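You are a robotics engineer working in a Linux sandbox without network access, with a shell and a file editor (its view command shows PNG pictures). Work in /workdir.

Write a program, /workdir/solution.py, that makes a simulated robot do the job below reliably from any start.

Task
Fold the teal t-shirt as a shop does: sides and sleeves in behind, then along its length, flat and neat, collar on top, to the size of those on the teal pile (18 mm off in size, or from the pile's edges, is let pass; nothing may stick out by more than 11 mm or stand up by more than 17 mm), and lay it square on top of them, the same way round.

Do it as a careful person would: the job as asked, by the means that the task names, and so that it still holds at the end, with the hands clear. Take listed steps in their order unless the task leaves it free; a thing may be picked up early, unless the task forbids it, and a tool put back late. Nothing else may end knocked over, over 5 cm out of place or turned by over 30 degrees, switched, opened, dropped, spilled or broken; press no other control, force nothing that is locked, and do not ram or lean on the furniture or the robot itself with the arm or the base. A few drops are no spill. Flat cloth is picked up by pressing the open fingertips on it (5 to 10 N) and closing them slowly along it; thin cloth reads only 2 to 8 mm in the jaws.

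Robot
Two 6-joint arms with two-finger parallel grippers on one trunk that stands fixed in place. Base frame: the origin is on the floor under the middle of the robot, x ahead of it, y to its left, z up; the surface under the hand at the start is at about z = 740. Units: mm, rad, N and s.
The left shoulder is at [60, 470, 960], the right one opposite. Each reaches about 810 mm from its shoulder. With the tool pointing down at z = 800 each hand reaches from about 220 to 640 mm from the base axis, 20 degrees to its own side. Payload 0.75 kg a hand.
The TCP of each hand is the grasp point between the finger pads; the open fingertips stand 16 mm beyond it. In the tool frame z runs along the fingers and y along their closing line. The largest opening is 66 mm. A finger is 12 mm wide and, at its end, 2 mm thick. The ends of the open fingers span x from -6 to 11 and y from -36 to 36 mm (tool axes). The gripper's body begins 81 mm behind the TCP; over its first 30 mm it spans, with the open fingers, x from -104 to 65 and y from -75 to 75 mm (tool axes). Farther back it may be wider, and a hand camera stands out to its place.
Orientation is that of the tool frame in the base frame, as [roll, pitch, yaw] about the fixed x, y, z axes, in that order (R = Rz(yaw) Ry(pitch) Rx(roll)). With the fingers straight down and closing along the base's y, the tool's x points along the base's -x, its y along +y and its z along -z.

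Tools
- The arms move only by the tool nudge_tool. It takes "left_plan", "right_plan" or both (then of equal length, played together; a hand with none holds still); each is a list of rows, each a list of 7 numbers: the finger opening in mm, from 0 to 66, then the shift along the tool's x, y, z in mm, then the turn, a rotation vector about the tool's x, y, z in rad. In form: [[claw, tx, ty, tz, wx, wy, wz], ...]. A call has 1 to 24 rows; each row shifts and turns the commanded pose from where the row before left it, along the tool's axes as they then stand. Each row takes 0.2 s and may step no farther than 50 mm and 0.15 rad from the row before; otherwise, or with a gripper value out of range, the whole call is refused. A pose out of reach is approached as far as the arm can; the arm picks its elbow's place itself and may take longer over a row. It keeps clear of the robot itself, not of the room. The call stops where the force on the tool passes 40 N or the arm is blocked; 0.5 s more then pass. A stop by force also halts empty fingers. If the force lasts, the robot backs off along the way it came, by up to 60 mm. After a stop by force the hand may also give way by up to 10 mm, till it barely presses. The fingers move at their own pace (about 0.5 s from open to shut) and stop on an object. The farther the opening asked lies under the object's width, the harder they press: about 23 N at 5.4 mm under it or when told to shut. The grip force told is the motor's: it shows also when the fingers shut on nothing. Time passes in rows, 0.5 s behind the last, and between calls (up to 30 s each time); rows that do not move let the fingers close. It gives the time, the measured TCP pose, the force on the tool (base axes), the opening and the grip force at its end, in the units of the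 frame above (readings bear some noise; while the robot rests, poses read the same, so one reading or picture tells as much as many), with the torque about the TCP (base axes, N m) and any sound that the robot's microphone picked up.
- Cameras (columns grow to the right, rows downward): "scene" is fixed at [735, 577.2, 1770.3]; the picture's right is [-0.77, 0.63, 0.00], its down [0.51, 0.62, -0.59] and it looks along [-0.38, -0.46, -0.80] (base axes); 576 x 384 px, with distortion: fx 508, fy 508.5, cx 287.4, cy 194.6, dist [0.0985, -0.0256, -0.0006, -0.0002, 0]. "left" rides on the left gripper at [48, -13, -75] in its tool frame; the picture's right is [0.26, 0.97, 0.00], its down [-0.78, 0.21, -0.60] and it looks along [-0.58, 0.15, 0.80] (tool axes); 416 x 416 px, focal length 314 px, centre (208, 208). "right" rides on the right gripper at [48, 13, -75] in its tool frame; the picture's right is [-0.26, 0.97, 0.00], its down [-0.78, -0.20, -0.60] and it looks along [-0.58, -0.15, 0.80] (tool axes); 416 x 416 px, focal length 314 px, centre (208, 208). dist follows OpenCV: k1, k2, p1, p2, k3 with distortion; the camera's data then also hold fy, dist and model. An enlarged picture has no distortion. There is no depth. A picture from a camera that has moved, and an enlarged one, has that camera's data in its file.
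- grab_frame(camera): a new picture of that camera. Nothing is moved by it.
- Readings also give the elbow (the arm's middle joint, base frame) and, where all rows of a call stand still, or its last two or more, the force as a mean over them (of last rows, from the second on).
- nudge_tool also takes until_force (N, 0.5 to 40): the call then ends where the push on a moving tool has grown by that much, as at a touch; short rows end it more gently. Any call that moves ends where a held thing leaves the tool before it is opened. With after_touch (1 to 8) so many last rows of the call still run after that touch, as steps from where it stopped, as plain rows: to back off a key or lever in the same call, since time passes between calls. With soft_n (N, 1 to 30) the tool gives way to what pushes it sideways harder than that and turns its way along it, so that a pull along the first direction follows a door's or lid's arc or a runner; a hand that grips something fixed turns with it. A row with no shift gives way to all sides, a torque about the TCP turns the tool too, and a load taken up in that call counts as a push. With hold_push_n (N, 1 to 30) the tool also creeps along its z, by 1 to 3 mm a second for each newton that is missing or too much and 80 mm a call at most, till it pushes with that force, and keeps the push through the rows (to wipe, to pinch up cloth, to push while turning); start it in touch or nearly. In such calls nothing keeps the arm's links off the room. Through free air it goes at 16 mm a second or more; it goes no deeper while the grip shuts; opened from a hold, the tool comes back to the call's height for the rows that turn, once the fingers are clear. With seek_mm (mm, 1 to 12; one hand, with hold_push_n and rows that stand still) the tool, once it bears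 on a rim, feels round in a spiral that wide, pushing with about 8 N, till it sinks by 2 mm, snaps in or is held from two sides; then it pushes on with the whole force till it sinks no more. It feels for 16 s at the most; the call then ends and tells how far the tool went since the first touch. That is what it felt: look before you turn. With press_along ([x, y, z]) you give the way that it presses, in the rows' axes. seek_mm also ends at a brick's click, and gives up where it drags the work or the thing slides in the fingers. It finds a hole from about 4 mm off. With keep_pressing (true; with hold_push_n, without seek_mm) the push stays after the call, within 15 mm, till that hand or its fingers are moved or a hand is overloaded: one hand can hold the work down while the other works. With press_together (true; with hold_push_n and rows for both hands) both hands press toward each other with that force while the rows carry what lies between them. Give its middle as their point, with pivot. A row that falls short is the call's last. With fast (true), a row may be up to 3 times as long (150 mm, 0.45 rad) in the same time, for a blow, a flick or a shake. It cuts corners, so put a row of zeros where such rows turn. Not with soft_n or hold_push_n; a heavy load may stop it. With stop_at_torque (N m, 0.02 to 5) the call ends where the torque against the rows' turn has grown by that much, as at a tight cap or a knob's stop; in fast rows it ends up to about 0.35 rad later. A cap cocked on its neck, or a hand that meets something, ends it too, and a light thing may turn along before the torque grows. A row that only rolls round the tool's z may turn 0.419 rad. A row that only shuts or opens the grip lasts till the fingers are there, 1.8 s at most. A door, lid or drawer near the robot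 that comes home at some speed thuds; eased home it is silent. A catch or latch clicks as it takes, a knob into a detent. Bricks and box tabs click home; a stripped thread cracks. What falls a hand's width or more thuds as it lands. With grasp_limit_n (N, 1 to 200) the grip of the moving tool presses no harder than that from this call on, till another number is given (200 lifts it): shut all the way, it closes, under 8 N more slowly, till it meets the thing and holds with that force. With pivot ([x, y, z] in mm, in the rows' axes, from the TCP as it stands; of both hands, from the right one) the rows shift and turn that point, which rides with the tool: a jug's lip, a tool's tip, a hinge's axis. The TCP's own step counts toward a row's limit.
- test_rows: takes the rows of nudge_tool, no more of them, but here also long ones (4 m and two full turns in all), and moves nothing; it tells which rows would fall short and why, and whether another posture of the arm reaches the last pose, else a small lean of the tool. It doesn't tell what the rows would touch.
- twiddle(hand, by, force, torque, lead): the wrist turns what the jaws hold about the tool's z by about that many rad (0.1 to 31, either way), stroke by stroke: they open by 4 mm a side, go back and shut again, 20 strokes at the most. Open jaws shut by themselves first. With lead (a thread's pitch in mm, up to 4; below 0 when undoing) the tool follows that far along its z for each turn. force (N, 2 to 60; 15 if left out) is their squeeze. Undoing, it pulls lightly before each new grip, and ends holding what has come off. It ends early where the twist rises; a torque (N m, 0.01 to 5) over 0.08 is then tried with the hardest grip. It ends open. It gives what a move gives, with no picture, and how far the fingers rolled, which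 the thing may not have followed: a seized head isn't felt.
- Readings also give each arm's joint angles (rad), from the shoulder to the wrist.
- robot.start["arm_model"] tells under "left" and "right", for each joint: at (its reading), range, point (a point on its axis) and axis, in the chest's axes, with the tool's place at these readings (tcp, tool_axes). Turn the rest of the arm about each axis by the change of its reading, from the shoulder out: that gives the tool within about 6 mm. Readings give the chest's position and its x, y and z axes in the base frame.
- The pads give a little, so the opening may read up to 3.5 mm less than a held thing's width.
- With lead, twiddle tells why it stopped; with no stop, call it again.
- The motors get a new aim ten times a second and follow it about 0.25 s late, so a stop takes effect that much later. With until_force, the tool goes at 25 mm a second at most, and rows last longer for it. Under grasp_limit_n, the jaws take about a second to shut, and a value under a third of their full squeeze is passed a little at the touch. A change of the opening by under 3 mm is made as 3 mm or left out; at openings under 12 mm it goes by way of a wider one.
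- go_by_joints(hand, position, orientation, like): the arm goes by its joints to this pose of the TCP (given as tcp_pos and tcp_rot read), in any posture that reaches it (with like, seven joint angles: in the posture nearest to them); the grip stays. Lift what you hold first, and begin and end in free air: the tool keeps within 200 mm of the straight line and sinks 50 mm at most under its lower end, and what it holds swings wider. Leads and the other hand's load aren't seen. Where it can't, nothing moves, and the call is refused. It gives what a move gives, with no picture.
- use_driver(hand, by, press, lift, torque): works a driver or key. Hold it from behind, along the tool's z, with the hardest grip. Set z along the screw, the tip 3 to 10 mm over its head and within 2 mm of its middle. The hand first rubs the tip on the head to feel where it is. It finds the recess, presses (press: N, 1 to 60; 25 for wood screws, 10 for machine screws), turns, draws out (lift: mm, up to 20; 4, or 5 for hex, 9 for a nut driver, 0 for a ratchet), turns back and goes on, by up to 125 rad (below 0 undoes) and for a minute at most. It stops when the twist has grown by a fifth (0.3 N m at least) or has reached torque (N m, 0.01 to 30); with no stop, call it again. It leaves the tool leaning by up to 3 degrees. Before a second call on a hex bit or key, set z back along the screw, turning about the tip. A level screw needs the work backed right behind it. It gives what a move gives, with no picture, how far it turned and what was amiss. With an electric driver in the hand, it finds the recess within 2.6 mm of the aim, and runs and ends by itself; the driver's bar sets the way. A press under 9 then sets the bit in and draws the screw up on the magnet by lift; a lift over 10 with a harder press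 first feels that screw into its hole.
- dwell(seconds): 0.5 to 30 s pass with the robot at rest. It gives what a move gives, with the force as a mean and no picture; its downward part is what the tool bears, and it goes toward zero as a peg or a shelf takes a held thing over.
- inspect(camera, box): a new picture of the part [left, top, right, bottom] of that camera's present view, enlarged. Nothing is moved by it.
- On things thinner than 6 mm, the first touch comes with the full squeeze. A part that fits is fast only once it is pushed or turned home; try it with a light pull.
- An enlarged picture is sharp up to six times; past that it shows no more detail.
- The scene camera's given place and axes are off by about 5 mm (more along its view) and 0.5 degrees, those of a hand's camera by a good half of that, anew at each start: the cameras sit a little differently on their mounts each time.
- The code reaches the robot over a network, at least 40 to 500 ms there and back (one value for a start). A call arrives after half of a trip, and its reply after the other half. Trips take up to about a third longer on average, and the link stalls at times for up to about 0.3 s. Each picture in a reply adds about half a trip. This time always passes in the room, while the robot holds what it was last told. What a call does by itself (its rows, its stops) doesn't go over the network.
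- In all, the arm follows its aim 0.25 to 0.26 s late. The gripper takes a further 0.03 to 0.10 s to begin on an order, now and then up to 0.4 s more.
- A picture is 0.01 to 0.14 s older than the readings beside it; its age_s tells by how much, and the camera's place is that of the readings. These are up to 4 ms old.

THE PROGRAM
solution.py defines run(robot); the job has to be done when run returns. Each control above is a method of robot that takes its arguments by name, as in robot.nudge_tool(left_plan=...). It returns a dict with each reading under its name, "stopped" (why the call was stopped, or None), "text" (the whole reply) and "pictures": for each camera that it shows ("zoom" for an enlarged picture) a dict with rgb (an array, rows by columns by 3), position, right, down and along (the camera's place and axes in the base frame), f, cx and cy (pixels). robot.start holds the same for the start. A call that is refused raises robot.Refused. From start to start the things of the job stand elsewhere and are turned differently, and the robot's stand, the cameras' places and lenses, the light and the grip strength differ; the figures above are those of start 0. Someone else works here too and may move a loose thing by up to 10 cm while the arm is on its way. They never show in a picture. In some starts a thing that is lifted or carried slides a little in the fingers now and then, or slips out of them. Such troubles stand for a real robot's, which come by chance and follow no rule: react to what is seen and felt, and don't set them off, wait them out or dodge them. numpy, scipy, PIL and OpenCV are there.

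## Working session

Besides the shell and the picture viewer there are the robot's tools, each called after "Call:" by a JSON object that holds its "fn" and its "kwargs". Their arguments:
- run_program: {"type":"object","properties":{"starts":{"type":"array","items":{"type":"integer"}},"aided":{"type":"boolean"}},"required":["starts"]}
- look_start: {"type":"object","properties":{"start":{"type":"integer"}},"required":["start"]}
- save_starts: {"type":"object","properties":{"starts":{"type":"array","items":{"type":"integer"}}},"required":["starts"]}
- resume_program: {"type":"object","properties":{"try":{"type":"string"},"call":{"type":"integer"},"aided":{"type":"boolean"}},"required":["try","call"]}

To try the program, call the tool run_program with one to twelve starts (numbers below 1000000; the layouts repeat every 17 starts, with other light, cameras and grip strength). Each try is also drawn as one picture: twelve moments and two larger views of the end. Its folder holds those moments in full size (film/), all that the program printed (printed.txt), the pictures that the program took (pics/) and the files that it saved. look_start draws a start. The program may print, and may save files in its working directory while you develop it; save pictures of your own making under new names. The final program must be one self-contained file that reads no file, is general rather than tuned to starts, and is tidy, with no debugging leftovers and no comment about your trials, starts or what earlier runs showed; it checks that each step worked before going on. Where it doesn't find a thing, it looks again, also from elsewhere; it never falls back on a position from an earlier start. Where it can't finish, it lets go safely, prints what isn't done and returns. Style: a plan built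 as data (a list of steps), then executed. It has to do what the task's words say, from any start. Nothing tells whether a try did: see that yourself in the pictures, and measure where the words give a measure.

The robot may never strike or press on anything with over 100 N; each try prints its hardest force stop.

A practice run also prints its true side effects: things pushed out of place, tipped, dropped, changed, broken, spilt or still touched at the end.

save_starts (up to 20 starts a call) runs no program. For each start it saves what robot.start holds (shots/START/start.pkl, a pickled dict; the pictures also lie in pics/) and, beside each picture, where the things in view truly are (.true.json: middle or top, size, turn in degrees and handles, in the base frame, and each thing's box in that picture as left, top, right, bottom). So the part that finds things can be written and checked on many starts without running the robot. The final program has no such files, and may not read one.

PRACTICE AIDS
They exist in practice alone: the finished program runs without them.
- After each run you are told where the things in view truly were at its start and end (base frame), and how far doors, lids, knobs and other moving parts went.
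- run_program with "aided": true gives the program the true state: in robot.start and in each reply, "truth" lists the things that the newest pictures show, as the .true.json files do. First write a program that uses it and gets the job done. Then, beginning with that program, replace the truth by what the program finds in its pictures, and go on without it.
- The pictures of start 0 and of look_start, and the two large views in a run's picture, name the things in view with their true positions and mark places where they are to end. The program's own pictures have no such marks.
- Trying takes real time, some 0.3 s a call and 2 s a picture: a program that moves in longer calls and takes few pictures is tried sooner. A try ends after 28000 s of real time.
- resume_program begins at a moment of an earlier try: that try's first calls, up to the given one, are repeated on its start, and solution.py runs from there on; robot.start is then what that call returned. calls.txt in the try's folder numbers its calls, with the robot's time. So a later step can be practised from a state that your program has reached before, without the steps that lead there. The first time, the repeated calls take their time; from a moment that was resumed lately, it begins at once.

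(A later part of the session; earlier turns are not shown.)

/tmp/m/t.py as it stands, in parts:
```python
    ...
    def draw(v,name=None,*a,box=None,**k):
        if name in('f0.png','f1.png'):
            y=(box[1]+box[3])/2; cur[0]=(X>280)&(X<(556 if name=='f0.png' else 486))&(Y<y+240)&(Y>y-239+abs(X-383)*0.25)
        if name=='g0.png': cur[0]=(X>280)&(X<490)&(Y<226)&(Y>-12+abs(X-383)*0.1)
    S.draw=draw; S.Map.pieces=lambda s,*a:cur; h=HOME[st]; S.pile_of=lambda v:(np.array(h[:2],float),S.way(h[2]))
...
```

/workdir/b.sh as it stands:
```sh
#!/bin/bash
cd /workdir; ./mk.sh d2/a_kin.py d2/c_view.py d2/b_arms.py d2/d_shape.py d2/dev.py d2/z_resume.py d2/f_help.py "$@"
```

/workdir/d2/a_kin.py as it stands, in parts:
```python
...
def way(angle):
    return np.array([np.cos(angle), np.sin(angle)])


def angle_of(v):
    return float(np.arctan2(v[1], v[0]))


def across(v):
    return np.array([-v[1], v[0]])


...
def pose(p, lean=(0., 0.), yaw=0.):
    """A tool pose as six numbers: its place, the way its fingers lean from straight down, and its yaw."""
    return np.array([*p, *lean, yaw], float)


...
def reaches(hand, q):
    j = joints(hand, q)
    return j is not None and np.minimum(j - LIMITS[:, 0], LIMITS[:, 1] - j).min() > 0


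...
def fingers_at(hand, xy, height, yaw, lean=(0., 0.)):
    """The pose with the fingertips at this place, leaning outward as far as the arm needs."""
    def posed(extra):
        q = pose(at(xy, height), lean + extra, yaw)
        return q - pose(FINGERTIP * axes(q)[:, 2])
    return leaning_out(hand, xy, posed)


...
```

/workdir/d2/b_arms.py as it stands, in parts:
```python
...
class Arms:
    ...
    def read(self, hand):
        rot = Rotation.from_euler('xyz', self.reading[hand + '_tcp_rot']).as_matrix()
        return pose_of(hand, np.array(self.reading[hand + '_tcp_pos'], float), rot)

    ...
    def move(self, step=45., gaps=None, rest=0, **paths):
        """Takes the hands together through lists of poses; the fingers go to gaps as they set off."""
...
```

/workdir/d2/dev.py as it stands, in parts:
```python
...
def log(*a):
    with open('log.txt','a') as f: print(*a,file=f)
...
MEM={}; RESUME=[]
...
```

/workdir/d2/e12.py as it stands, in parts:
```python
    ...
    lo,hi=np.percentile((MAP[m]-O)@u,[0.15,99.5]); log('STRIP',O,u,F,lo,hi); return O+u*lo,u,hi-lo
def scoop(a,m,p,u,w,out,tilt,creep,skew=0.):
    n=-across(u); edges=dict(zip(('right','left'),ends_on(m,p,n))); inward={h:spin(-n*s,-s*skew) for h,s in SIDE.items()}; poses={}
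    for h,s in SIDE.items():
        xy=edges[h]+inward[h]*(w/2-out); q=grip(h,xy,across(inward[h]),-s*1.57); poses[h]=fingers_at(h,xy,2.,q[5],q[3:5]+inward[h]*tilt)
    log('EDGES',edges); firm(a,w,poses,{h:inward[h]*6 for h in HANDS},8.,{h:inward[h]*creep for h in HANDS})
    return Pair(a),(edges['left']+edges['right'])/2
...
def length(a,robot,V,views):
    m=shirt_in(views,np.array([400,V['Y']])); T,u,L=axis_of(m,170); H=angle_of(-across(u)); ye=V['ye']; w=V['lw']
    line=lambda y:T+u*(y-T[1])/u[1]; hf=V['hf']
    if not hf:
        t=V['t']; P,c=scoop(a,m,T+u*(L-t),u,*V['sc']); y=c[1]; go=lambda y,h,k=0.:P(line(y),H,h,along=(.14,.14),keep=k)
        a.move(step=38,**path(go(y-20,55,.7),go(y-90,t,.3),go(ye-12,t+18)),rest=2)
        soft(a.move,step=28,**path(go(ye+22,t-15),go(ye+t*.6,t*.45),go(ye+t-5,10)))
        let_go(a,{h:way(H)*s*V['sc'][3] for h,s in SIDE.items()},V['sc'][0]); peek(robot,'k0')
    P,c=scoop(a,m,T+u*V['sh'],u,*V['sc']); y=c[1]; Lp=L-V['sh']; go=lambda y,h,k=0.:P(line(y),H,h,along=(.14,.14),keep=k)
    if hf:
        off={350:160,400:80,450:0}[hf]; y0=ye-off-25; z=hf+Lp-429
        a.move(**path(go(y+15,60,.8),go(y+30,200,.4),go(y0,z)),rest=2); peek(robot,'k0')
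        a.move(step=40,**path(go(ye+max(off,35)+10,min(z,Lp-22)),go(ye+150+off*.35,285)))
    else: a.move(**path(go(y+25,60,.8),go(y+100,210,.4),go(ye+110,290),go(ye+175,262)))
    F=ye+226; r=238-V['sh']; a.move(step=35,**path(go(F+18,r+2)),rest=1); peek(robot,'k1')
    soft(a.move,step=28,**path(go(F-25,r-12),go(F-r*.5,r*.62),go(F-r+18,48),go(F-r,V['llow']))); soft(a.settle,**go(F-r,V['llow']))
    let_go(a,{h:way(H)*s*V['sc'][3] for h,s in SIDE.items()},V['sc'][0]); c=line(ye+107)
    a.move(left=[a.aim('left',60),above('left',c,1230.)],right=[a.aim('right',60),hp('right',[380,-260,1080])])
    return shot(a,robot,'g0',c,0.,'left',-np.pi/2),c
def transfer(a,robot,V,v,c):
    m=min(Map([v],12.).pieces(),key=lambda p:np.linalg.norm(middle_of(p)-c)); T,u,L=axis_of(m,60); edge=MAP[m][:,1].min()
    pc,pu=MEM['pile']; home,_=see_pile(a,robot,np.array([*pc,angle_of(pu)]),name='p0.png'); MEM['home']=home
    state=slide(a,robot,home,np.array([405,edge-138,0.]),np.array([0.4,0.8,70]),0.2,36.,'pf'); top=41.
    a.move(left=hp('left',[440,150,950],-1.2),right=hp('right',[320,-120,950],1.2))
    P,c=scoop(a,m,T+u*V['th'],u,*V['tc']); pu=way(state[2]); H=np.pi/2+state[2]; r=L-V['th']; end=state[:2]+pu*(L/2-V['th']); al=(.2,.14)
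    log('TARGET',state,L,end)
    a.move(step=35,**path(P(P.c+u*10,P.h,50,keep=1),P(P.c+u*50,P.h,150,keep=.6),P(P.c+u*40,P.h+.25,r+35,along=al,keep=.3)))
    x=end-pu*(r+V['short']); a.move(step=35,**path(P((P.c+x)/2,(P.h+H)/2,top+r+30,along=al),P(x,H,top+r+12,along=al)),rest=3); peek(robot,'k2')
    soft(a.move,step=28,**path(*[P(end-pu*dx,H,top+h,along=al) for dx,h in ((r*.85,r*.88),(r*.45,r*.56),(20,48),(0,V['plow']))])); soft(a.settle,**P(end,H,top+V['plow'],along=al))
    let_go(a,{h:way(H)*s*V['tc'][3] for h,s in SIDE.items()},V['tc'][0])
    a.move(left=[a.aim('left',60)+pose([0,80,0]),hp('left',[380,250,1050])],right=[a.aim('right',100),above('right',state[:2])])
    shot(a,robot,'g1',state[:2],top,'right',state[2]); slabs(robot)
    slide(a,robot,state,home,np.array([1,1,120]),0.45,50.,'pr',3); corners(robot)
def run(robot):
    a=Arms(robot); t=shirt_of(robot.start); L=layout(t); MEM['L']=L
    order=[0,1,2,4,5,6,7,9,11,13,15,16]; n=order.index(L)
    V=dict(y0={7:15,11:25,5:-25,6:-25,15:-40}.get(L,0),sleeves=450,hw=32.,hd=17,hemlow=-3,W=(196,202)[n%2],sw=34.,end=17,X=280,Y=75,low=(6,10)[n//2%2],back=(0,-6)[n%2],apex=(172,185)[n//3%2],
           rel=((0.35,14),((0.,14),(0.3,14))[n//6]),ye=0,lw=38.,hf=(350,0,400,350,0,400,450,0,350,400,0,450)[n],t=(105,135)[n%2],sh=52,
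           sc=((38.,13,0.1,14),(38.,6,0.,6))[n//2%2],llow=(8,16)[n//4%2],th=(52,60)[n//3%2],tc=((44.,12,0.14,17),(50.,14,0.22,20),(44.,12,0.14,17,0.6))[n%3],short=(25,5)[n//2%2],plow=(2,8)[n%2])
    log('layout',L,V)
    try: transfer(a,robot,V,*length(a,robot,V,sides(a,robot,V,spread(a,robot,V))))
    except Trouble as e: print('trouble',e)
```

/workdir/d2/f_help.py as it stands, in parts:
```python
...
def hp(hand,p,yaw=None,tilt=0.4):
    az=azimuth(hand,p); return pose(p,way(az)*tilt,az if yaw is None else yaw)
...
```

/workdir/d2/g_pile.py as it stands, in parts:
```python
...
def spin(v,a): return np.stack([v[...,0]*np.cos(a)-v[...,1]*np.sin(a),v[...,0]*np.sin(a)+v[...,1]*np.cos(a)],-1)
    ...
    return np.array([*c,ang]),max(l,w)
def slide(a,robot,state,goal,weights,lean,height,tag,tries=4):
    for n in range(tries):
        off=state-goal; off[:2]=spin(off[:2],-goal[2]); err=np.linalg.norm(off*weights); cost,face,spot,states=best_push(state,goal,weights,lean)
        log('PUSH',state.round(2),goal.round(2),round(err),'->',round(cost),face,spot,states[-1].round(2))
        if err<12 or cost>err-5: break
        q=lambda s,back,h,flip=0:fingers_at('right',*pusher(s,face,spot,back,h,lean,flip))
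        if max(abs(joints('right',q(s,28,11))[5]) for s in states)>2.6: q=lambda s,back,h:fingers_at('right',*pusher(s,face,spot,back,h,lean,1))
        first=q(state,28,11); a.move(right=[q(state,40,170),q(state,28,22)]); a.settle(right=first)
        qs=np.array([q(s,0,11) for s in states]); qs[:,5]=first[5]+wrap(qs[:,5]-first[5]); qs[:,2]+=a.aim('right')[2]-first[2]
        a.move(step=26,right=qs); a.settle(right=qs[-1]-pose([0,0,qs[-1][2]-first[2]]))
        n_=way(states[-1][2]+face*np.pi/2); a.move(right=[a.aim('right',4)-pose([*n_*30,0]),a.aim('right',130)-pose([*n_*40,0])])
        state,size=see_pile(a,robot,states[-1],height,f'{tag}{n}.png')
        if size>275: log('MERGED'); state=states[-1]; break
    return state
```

```bash
cd /workdir; python3 - <<'E'
s=open('d2/e12.py').read()
s=s.replace("(44.,12,0.14,17,0.6)","(44.,12,0.,8)")
s=s.replace("    pc,pu=MEM['pile']; home","    a.move(left=hp('left',[380,250,1050],-1.))\n    pc,pu=MEM['pile']; home")
s=s.replace("0.45,50.,'pr',3)","0.45,50.,'pr',2,22)")
open('d2/e12.py','w').write(s)
s=open('d2/g_pile.py').read()
s=s.replace("tag,tries=4):","tag,tries=3,tol=16):").replace("if err<12 or","if err<tol or")
open('d2/g_pile.py','w').write(s)
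E
./b.sh d2/g_pile.py d2/e12.py; cd /tmp/m;  python3 t.py 2,4,5,6,9,11,13,15,16 2>&1 | grep -v PUSH | cut -c1-190 | head -60; python3 t.py 1 >/dev/null; grep -A200 STRIP log.txt | cut -c1-230 | head -70
```

```text
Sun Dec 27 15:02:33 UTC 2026
2
  JUMP t 310.8 right [ 232.85 -591.9   786.41    0.38   -0.25   -3.72] [-0.64 -0.28  2.91  0.43  0.07  2.66] [-0.64  0.01  2.92  3.02  0.24  0.06]
  UNREACH t 313.9 right [ 232.85 -591.9   766.41    0.38   -0.25   -3.72] [-0.64  0.17  2.92  3.07  0.4   0.01]
  UNREACH t 314.8 right [ 244.59 -599.54  766.41    0.38   -0.25   -3.72] [-0.63  0.18  2.87  3.07  0.36  0.02]
  UNREACH t 314.8 right [ 256.32 -607.17  766.41    0.38   -0.25   -3.72] [-0.63  0.19  2.83  3.07  0.32  0.02]
  JUMP t 317.2 right [ 239.31 -624.94  811.41    0.41   -0.19   -3.57] [-0.86  0.17  2.81  2.5   0.31  0.23] [-0.87 -0.09  2.81  1.49  0.19  1.25]
  JUMP t 317.2 right [ 236.28 -623.56  853.41    0.41   -0.19   -3.57] [-0.87 -0.09  2.81  1.49  0.19  1.25] [-0.88 -0.33  2.77  0.6   0.34  2.15]
321.19999999999993
4
341.4999999999999
5
356.9
6
340.6
9
318.29999999999995
11
305.80000000000007
13
309.5999999999999
15
trouble out of reach
180.60000000000005
16
300.59999999999997
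STRIP [383.    81.82] [0. 1.] [array([ -0., 101.]), array([   0., -101.])] -239.82420349121094 230.17579650878906
TAKE left [478. 177.] [-0. -1.] 0
TAKE right [288. 177.] [0. 1.] 0
EDGES {'right': array([282., 177.]), 'left': array([484., 177.])}
 t 186.1   | l [480. 177. 833.] [-0.1  -0.   -1.57] err [0. 0. 0.] F [0, 0, 0] gap 38.0 | r [286. 168. 840.] [0.1  0.6  1.57] err [ 0. -0. 10.] F [0, 0, 0] gap 38.0
 t 187.2   | l [480. 177. 774.] [-0.1  -0.   -1.57] err [0. 0. 0.] F [0, 0, 0] gap 38.0 | r [286. 168. 781.] [0.1  0.6  1.57] err [ 0. -0. 10.] F [0, 0, 0] gap 38.0
 t 189.1   | l [466. 177. 761.] [-0.1  -0.   -1.57] err [0. 0. 0.] F [0, 0, 0] gap 2.7 | r [300. 168. 758.] [0.1  0.6  1.57] err [ 0. -0. 10.] F [0, 0, 0] gap 2.7
   pinch miss [-14.   0.   3.   0.  -0.   0.]
   pinch miss [14.  0.  3.  0.  0.  0.]
GAPS [2.7, 2.7]
PAIR [383. 177.] 162.0000000000001 -1.9984014443252818e-15
 t 191.8   | l [464.  -8. 908.] [ 0.08 -0.26 -1.57] err [ 0. -0.  0.] F [0, 0, 0] gap 2.7 | r [298. -12. 919.] [0.14 0.   1.57] err [ 0. -0. 10.] F [0, 0, 0] gap 2.7
 t 194.1   | l [468. 130. 766.] [-0.14 -0.   -1.57] err [0. 0. 0.] F [0, 0, 0] gap 2.7 | r [297. 127. 775.] [0.22 0.2  1.57] err [ 0. -0. 10.] F [0, 0, 0] gap 2.7
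 t 195.6   | l [482. 130. 766.] [-0.14 -0.   -1.57] err [0. 0. 0.] F [0, 0, 0] gap 38.0 | r [283. 127. 775.] [0.22 0.2  1.57] err [ 0. -0. 10.] F [0, 0, 0] gap 38.0
 t 197.1   | l [482. 130. 896.] [-0.14 -0.   -1.57] err [0. 0. 0.] F [0, 0, 0] gap 38.0 | r [283. 127. 905.] [0.23 0.22 1.57] err [ 0. -0. 10.] F [0, 0, 0] gap 38.0
TAKE left [ 478. -106.] [-0. -1.] 0.5
TAKE right [ 288. -106.] [0. 1.] 0
EDGES {'right': array([ 282., -106.]), 'left': array([ 484., -106.])}
 t 199.8   | l [474. -96. 770.] [ 0.28 -0.7  -1.07] err [ 0. -0.  0.] F [0, 0, 0] gap 38.0 | r [ 286. -106.  784.] [0.1  0.   1.57] err [ 0.  0. 10.] F [0, 0, 0] gap 38.0
 t 201.7   | l [460. -96. 757.] [ 0.28 -0.7  -1.07] err [ 0. -0.  0.] F [0, 0, 0] gap 2.7 | r [ 300. -106.  761.] [0.1  0.   1.57] err [ 0.  0. 10.] F [0, 0, 0] gap 2.7
   pinch miss [-14.   0.   3.  -0.  -0.  -0.]
   pinch miss [14.  0.  3.  0.  0. -0.]
GAPS [2.7, 2.7]
PAIR [ 383. -106.] 161.99999999999966 -1.9984014443252818e-15
 t 204.8   | l [ 468.  175. 1018.] [-0.14 -0.   -1.07] err [0. 0. 0.] F [0, 0, 0] gap 2.7 | r [ 295.  166. 1024.] [0.36 0.58 1.57] err [-0. -0. 10.] F [0, 0, 0] gap 2.7
 t 206.3   | l [468. 244. 944.] [-0.14 -0.   -1.07] err [0. 0. 0.] F [0, 0, 0] gap 2.7 | r [295. 233. 948.] [0.41 0.82 1.57] err [ 0. -0. 10.] F [0, 0, 0] gap 2.7
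 t 209.4   | l [467.  41. 764.] [-0.07 -0.07 -1.07] err [ 0. -0.  0.] F [0, 0, 0] gap 2.7 | r [298.  40. 774.] [0.14 0.   1.57] err [ 0. -0. 10.] F [0, 0, 0] gap 2.7
 t 210.3   | l [467.  41. 764.] [-0.07 -0.07 -1.07] err [ 0. -0.  0.] F [0, 0, 0] gap 2.7 | r [298.  40. 764.] [0.14 0.   1.57] err [ 0. -0. 10.] F [0, 0, 0] gap 2.7
 t 211.8   | l [481.  41. 764.] [-0.03 -0.12 -1.07] err [ 0. -0.  0.] F [0, 0, 0] gap 38.0 | r [284.  40. 764.] [0.14 0.   1.57] err [ 0. -0. 10.] F [0, 0, 0] gap 38.0
 t 213.3   | l [481.  41. 894.] [ 0.01 -0.16 -1.07] err [ 0. -0.  0.] F [0, 0, 0] gap 38.0 | r [284.  40. 894.] [0.14 0.   1.57] err [ 0. -0. 10.] F [0, 0, 0] gap 38.0
 t 218.8   | l [ 417.   76. 1117.] [ 0.54 -0.64  1.56] err [ 0. -0.  0.] F [0, 0, 0] gap 38.0 | r [ 365. -214. 1069.] [0.3  0.19 0.73] err [ 0. -0. 10.] F [0, 0, 0] gap 38.0
 t 220.3   | l [ 405.   82. 1146.] [ 0.64 -0.72  2.04] err [ 0. -0.  0.] F [0, 0, 0] gap 38.0 | r [ 380. -260. 1090.] [0.33 0.22 0.58] err [ 0. -0. 10.] F [0, 0, 0] gap 38.0
  view 35 left
STRIP [385.  109.1] [0. 1.] [array([ -0., 103.]), array([   0., -103.])] -119.09591674804688 114.90408325195312
 t 225.8   | l [ 382.  237. 1057.] [ 0.35 -0.26 -0.77] err [0. 0. 0.] F [0, 0, 0] gap 38.0
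 t 226.9   | l [ 380.  250. 1050.] [ 0.33 -0.23 -1.  ] err [0. 0. 0.] F [0, 0, 0] gap 38.0
 t 232.4   | r [ 468. -478. 1177.] [ 0.83 -0.06 -2.39] err [ 0. -0. 10.] F [0, 0, 0] gap 66.0
 t 234.1   | r [ 486. -524. 1196.] [ 0.94 -0.12 -3.01] err [ 0. -0. 10.] F [0, 0, 0] gap 66.0
PUSH [ 455.   -520.      0.55] [ 405. -148.    0.] 301 -> 8 1 23.999999999999993 [ 408.4  -147.61   -0.1 ]
 t 239.2   | r [ 511. -657.  788.] [-0.1   0.17 -1.02] err [ 0.  0. 10.] F [0, 0, 0] gap 66.0
 t 240.1   | r [ 511. -657.  768.] [-0.1   0.17 -1.02] err [ 0.  0. 10.] F [0, 0, 0] gap 66.0
 t 244.4   | r [ 373. -263.  768.] [ 0.02  0.2  -1.67] err [ 0.  0. 10.] F [0, 0, 0] gap 66.0
 t 245.3   | r [ 373. -263.  767.] [ 0.02  0.2  -1.67] err [ 0.  0. 10.] F [0, 0, 0] gap 66.0
 t 246.8   | r [ 369. -303.  897.] [ 0.02  0.2  -1.67] err [ 0.  0. 10.] F [0, 0, 0] gap 66.0
 t 249.1   | r [ 431. -126. 1196.] [ 0.69  0.64 -2.14] err [ 0. -0. 10.] F [0, 0, 0] gap 66.0
PUSH [ 408.4  -147.61   -0.1 ] [ 405. -148.    0.] 7 -> 3 2 -59.0 [ 398.43 -146.99   -0.02]
 t 254.6   | l [433. 161. 961.] [ 0.31 -0.25 -1.18] err [0. 0. 0.] F [0, 0, 0] gap 38.0 | r [ 332. -121.  986.] [0.29 0.36 0.83] err [ 0. -0. 10.] F [0, 0, 0] gap 66.0
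 t 255.9   | l [440. 150. 950.] [ 0.31 -0.26 -1.2 ] err [0. 0. 0.] F [0, 0, 0] gap 38.0 | r [ 320. -120.  960.] [0.24 0.32 1.2 ] err [ 0. -0. 10.] F [0, 0, 0] gap 66.0
TAKE left [477.  42.] [-0. -1.] 0
TAKE right [293.  42.] [0. 1.] 0
EDGES {'right': array([282.,  42.]), 'left': array([488.,  42.])}
 t 258.0   | l [479.  45. 774.] [-0.12 -0.2  -1.57] err [0. 0. 0.] F [0, 0, 0] gap 50.0 | r [290.  42. 784.] [0.22 0.   1.57] err [ 0. -0. 10.] F [0, 0, 0] gap 50.0
 t 259.9   | l [459.  45. 761.] [-0.12 -0.2  -1.57] err [0. 0. 0.] F [0, 0, 0] gap 2.7 | r [310.  42. 761.] [0.22 0.   1.57] err [ 0. -0. 10.] F [0, 0, 0] gap 2.7
   pinch miss [-20.   0.   3.  -0.  -0.   0.]
   pinch miss [20.  0.  3.  0.  0. -0.]
GAPS [2.7, 2.7]
PAIR [385.  42.] 143.99999999999977 -1.1102230246251565e-15
TARGET [ 408.4  -147.61   -0.1 ] 234.0 [ 473.07 -154.17]
 t 262.4   | l [459. 102. 973.] [-0.2  -0.14 -1.32] err [0. 0. 0.] F [0, 0, 0] gap 2.7 | r [310.  62. 983.] [0.23 0.09 1.82] err [ 0. -0. 10.] F [0, 0, 0] gap 2.7
 t 265.9   | l [275. -57. 991.] [-0.02 -0.2  -0.1 ] err [0. 0. 0.] F [0, 0, 0] gap 2.7 | r [ 259. -209. 1001.] [0.01 0.14 3.04] err [ 0. -0. 10.] F [0, 0, 0] gap 2.7
 t 269.0   | l [478. -74. 803.] [ 0.19 -0.47 -0.1 ] err [0. 0. 0.] F [0, 0, 0] gap 2.7 | r [ 465. -230.  815.] [0.01 0.14 3.04] err [ 0.  0. 10.] F [0, 0, 0] gap 2.7
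 t 269.9   | l [478. -74. 803.] [ 0.19 -0.47 -0.1 ] err [0. 0. 0.] F [0, 0, 0] gap 2.7 | r [ 465. -230.  805.] [0.01 0.14 3.04] err [ 0.  0. 10.] F [0, 0, 0] gap 2.7
 t 271.4   | l [480. -54. 803.] [ 0.19 -0.47 -0.1 ] err [0. 0. 0.] F [0, 0, 0] gap 50.0 | r [ 463. -249.  805.] [0.01 0.14 3.04] err [ 0.  0. 10.] F [0, 0, 0] gap 50.0
 t 272.9   | l [480. -54. 933.] [ 0.2  -0.48 -0.1 ] err [0. 0. 0.] F [0, 0, 0] gap 50.0 | r [ 463. -249.  935.] [0.01 0.14 3.04] err [ 0.  0. 10.] F [0, 0, 0] gap 50.0
 t 278.4   | l [ 430.  138. 1022.] [ 0.26 -0.36 -0.35] err [0. 0. 0.] F [0, 0, 0] gap 50.0 | r [ 447. -188. 1115.] [0.35 0.39 0.45] err [ 0. -0. 10.] F [0, 0, 0] gap 50.0
 t 283.3   | l [ 380.  250. 1050.] [ 0.33 -0.23 -0.6 ] err [0. 0. 0.] F [0, 0, 0] gap 50.0 | r [ 431. -126. 1196.] [ 0.69  0.64 -2.14] err [ 0. -0. 10.] F [0, 0, 0] gap 50.0
  view 36 right
PUSH [ 408.4  -147.61   -0.1 ] [ 455.   -520.      0.55] 383 -> 19 3 0.0 [ 459.54 -512.53    0.68]
 t 288.8   | r [422. -23. 994.] [0.37 0.12 0.66] err [ 0. -0. 10.] F [0, 0, 0] gap 50.0
 t 291.7   | r [420.  -3. 788.] [ 0.19 -0.15  1.47] err [ 0. -0. 10.] F [0, 0, 0] gap 50.0
```

```bash
cd /workdir; python3 - <<'E'
s=open('d2/e12.py').read()
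old=s[s.index("        xy=edges[h]+inward[h]"):s.index("    log('EDGES'")]
new="""        xy=edges[h]+inward[h]*(w/2-out); yaw=angle_of(-s*u)
        for lean in np.arange(0,0.71,0.05):
            poses[h]=fingers_at(h,xy,2.,yaw,way(yaw)*lean+inward[h]*tilt); q=pose(poses[h][:3],way(yaw)*lean+inward[h]*tilt,yaw)
            if reaches(h,q-pose([0,0,10])): break
"""
s=s.replace(old,new).replace("X=280,Y=75","X=272,Y=80 if n%3==1 else 100").replace("rel=((0.35,14)","rel=((0.25,14)")
open('d2/e12.py','w').write(s)
E
./b.sh d2/g_pile.py d2/e12.py; cd /tmp/m; sed -i 's/X>280/X>272/g; s/556 if/548 if/; s/else 486/else 478/; s/X<490/X<482/' t.py;  python3 t.py 0,1,4,5,6,7,9,11,13,15,16 2>&1 | grep -v "PUSH\|JUMP" | cut -c1-190 | head -60; python3 t.py 0 >/dev/null; grep -A14 STRIP log.txt | cut -c1-230 | head -16
```

```text
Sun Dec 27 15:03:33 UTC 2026
0
311.00000000000006
1
309.9
4
342.2999999999999
5
356.9
6
341.0000000000001
7
306.00000000000006
9
318.3
11
306.6000000000001
13
309.99999999999994
15
321.49999999999994
16
301.20000000000005
STRIP [375.   106.35] [0. 1.] [array([ -0., 101.]), array([   0., -101.])] -239.18178430175783 229.6492156982422
EDGES {'right': array([274.  , -80.83]), 'left': array([476.  , -80.83])}
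 t 186.1   | l [465. -54. 841.] [ 0.02 -0.86 -1.46] err [ 0. -0.  0.] F [0, 0, 0] gap 38.0 | r [281. -81. 857.] [0.1  0.03 1.46] err [ 0. -0. 10.] F [0, 0, 0] gap 38.0
 t 187.4   | l [470. -69. 768.] [ 0.02 -0.86 -1.57] err [ 0. -0.  0.] F [0, 0, 0] gap 38.0 | r [278. -81. 784.] [ 0.1  -0.    1.57] err [ 0. -0. 10.] F [0, 0, 0] gap 38.0
 t 189.3   | l [456. -69. 755.] [ 0.02 -0.86 -1.57] err [ 0. -0.  0.] F [0, 0, 0] gap 2.7 | r [292. -81. 761.] [ 0.1  -0.    1.57] err [ 0. -0. 10.] F [0, 0, 0] gap 2.7
   pinch miss [-14.  -0.   3.   0.  -0.  -0.]
   pinch miss [14.  0.  3. -0. -0.  0.]
GAPS [2.7, 2.7]
PAIR [375.   -80.83] 162.00000000000045 -1.7763568394002505e-15
 t 193.0   | l [ 451. -171. 1083.] [ 0.54 -1.13 -1.57] err [0. 0. 0.] F [0, 0, 0] gap 2.7 | r [ 290. -185. 1104.] [ 0.14 -0.    1.57] err [ 0. -0. 10.] F [0, 0, 0] gap 2.7
 t 196.1   | l [ 460.  206. 1041.] [-0.14 -0.   -1.57] err [ 0.  0. -0.] F [0, 0, 0] gap 2.7 | r [ 287.  195. 1045.] [0.4  0.76 1.57] err [ 0. -0. 10.] F [0, 0, 0] gap 2.7
 t 197.6   | l [460. 244. 944.] [-0.14 -0.   -1.57] err [ 0. -0. -0.] F [0, 0, 0] gap 2.7 | r [287. 233. 948.] [0.4  0.8  1.57] err [ 0. -0. 10.] F [0, 0, 0] gap 2.7
 t 200.7   | l [459.  41. 764.] [-0.09 -0.06 -1.57] err [ 0. -0. -0.] F [0, 0, 0] gap 2.7 | r [290.  40. 774.] [ 0.14 -0.    1.57] err [ 0. -0. 10.] F [0, 0, 0] gap 2.7
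 t 201.6   | l [459.  41. 764.] [-0.09 -0.06 -1.57] err [ 0. -0. -0.] F [0, 0, 0] gap 2.7 | r [290.  40. 764.] [ 0.14 -0.    1.57] err [ 0. -0. 10.] F [0, 0, 0] gap 2.7
 t 203.1   | l [473.  41. 764.] [-0.06 -0.09 -1.57] err [ 0. -0. -0.] F [0, 0, 0] gap 38.0 | r [276.  40. 764.] [ 0.14 -0.    1.57] err [ 0. -0. 10.] F [0, 0, 0] gap 38.0
--
```

```bash
cd /workdir; python3 - <<'E'
s=open('d2/e12.py').read()
s=s.replace("def scoop(a,m,p,u,w,out,tilt,creep,skew=0.):\n    n=-across(u);","def scoop(a,m,p,u,w,out,tilt,creep,far=1):\n    n=-across(u)*far;").replace("spin(-n*s,-s*skew)","-n*s")
s=s.replace("P,c=scoop(a,m,T+u*V['sh'],u,*V['sc']); y=c[1];","P,c=scoop(a,m,T+u*V['sh'],u,*V['sc'],V['far']); H+=np.pi*(V['far']<0); y=c[1];")
s=s.replace("X=272,Y=80 if n%3==1 else 100","X=272,far=far,Y=125 if far>0 else 50").replace("ye=0,lw","ye=0 if far>0 else -50,lw")
s=s.replace("n=order.index(L)\n","n=order.index(L); far=-1 if n%3==1 or n in (3,5) else 1\n")
s=s.replace("np.array([405,edge-138,0.])","np.array([400,edge-135,0.])").replace("t=(105,135)[n%2]","t=(105,125)[n%2]")
open('d2/e12.py','w').write(s)
E
./b.sh d2/g_pile.py d2/e12.py; cd /tmp/m; sed -i "s/(Y<226)&(Y>-12+/(Y<(box[1]+box[3])\/2+119)\&(Y>(box[1]+box[3])\/2-119+/" t.py;  python3 t.py 0,1,2,4,5,6,7,9,11,13,15,16 2>&1 | grep -v "PUSH\|JUMP" | cut -c1-190 | head -60; python3 t.py 1 >/dev/null; grep -A55 -m1 STRIP log.txt | grep " t " | cut -c1-230 | sed 's/err \[[^]]*\] F \[0, 0, 0\]//g'
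```

```text
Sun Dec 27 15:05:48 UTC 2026
0
311.4000000000001
1
310.1
2
  UNREACH t 314.7 right [ 232.85 -591.9   766.41    0.38   -0.25   -3.72] [-0.64  0.17  2.92  3.07  0.4   0.01]
  UNREACH t 315.6 right [ 244.59 -599.54  766.41    0.38   -0.25   -3.72] [-0.63  0.18  2.87  3.07  0.36  0.02]
  UNREACH t 315.6 right [ 256.32 -607.17  766.41    0.38   -0.25   -3.72] [-0.63  0.19  2.83  3.07  0.32  0.02]
322.0
4
309.50000000000006
5
321.9000000000001
6
336.09999999999997
7
306.20000000000005
9
309.3
11
305.8
13
310.3999999999999
15
341.29999999999995
16
301.20000000000005
 t 185.7   | l [472. 161. 833.] [-0.1  -0.   -1.57]  gap 38.0 | r [278. 155. 842.] [0.1  0.4  1.57]  gap 38.0
 t 186.8   | l [472. 161. 774.] [-0.1   0.   -1.57]  gap 38.0 | r [278. 155. 783.] [0.1  0.4  1.57]  gap 38.0
 t 188.7   | l [458. 161. 761.] [-0.1   0.   -1.57]  gap 2.7 | r [292. 155. 760.] [0.1  0.4  1.57]  gap 2.7
 t 191.6   | l [455. -56. 898.] [ 0.15 -0.38 -1.57]  gap 2.7 | r [290. -62. 909.] [0.14 0.   1.57]  gap 2.7
 t 193.9   | l [460.  70. 766.] [-0.14  0.   -1.57]  gap 2.7 | r [290.  70. 776.] [0.14 0.   1.57]  gap 2.7
 t 195.4   | l [474.  70. 766.] [-0.13 -0.01 -1.57]  gap 38.0 | r [276.  70. 776.] [0.14 0.   1.57]  gap 38.0
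 t 196.9   | l [474.  70. 896.] [-0.07 -0.07 -1.57]  gap 38.0 | r [276.  70. 906.] [0.14 0.   1.57]  gap 38.0
 t 199.4   | l [ 278. -127.  773.] [ 0.1  -0.25 -1.57]  gap 38.0 | r [ 472. -131.  784.] [-0.1   0.    1.57]  gap 38.0
 t 201.3   | l [ 292. -127.  760.] [ 0.1  -0.25 -1.57]  gap 2.7 | r [ 458. -131.  761.] [-0.1   0.    1.57]  gap 2.7
 t 204.4   | l [ 290.  125. 1018.] [ 0.14  0.   -1.57]  gap 2.7 | r [ 453.  115. 1023.] [0.35 0.73 1.57]  gap 2.7
 t 205.9   | l [290. 194. 944.] [ 0.14  0.   -1.57]  gap 2.7 | r [452. 181. 946.] [0.44 0.96 1.57]  gap 2.7
 t 209.0   | l [290. -10. 764.] [ 0.14 -0.   -1.57]  gap 2.7 | r [458. -12. 774.] [-0.02  0.14  1.57]  gap 2.7
 t 209.9   | l [290. -10. 764.] [ 0.14  0.   -1.57]  gap 2.7 | r [458. -12. 764.] [-0.02  0.14  1.57]  gap 2.7
 t 211.4   | l [276. -10. 764.] [ 0.14  0.   -1.57]  gap 38.0 | r [472. -12. 764.] [0.02 0.18 1.57]  gap 38.0
 t 212.9   | l [276. -10. 894.] [ 0.14  0.   -1.57]  gap 38.0 | r [472. -12. 894.] [0.04 0.21 1.57]  gap 38.0
 t 218.4   | l [ 363.   20. 1095.] [ 0.47 -0.56  1.02]  gap 38.0 | r [ 404. -194. 1054.] [0.26 0.22 0.84]  gap 38.0
 t 220.7   | l [ 395.   30. 1146.] [ 0.58 -0.77  1.96]  gap 38.0 | r [ 380. -260. 1090.] [0.33 0.22 0.58]  gap 38.0
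 t 226.2   | l [ 381.  241. 1054.] [ 0.34 -0.25 -0.88]  gap 38.0
 t 227.1   | l [ 380.  250. 1050.] [ 0.33 -0.23 -1.  ]  gap 38.0
 t 232.6   | r [ 468. -478. 1177.] [ 0.83 -0.06 -2.39]  gap 66.0
 t 234.3   | r [ 486. -524. 1196.] [ 0.94 -0.12 -3.01]  gap 66.0
 t 239.4   | r [ 511. -657.  788.] [-0.1   0.17 -1.02]  gap 66.0
 t 240.3   | r [ 511. -657.  768.] [-0.1   0.17 -1.02]  gap 66.0
 t 244.2   | r [ 374. -313.  768.] [ 0.    0.2  -1.59]  gap 66.0
 t 245.1   | r [ 374. -313.  767.] [ 0.    0.2  -1.59]  gap 66.0
 t 246.6   | r [ 374. -353.  897.] [ 0.    0.2  -1.59]  gap 66.0
 t 248.9   | r [ 425. -175. 1196.] [ 0.73  0.59 -2.21]  gap 66.0
 t 254.4   | l [431. 164. 964.] [ 0.31 -0.25 -1.17]  gap 38.0 | r [ 335. -128.  994.] [0.31 0.36 0.71]  gap 66.0
 t 255.9   | l [440. 150. 950.] [ 0.31 -0.26 -1.2 ]  gap 38.0 | r [ 320. -120.  960.] [0.24 0.32 1.2 ]  gap 66.0
 t 258.2   | l [472.   2. 770.] [-0.22 -0.7  -1.57]  gap 50.0 | r [282.  -8. 784.] [0.22 0.   1.57]  gap 50.0
 t 260.1   | l [452.   2. 757.] [-0.22 -0.7  -1.57]  gap 2.7 | r [302.  -8. 761.] [0.22 0.   1.57]  gap 2.7
 t 262.6   | l [451.  55. 972.] [-0.21 -0.32 -1.32]  gap 2.7 | r [303.  13. 983.] [0.2  0.03 1.82]  gap 2.7
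 t 266.3   | l [ 260. -114.  990.] [ 0.04 -0.33 -0.02]  gap 2.7 | r [ 257. -268. 1001.] [0.   0.14 3.12]  gap 2.7
 t 269.4   | l [ 463. -114.  802.] [ 0.27 -0.6  -0.02]  gap 2.7 | r [ 464. -272.  815.] [0.   0.14 3.12]  gap 2.7
 t 270.3   | l [ 463. -114.  802.] [ 0.27 -0.6  -0.02]  gap 2.7 | r [ 464. -272.  805.] [0.   0.14 3.12]  gap 2.7
```

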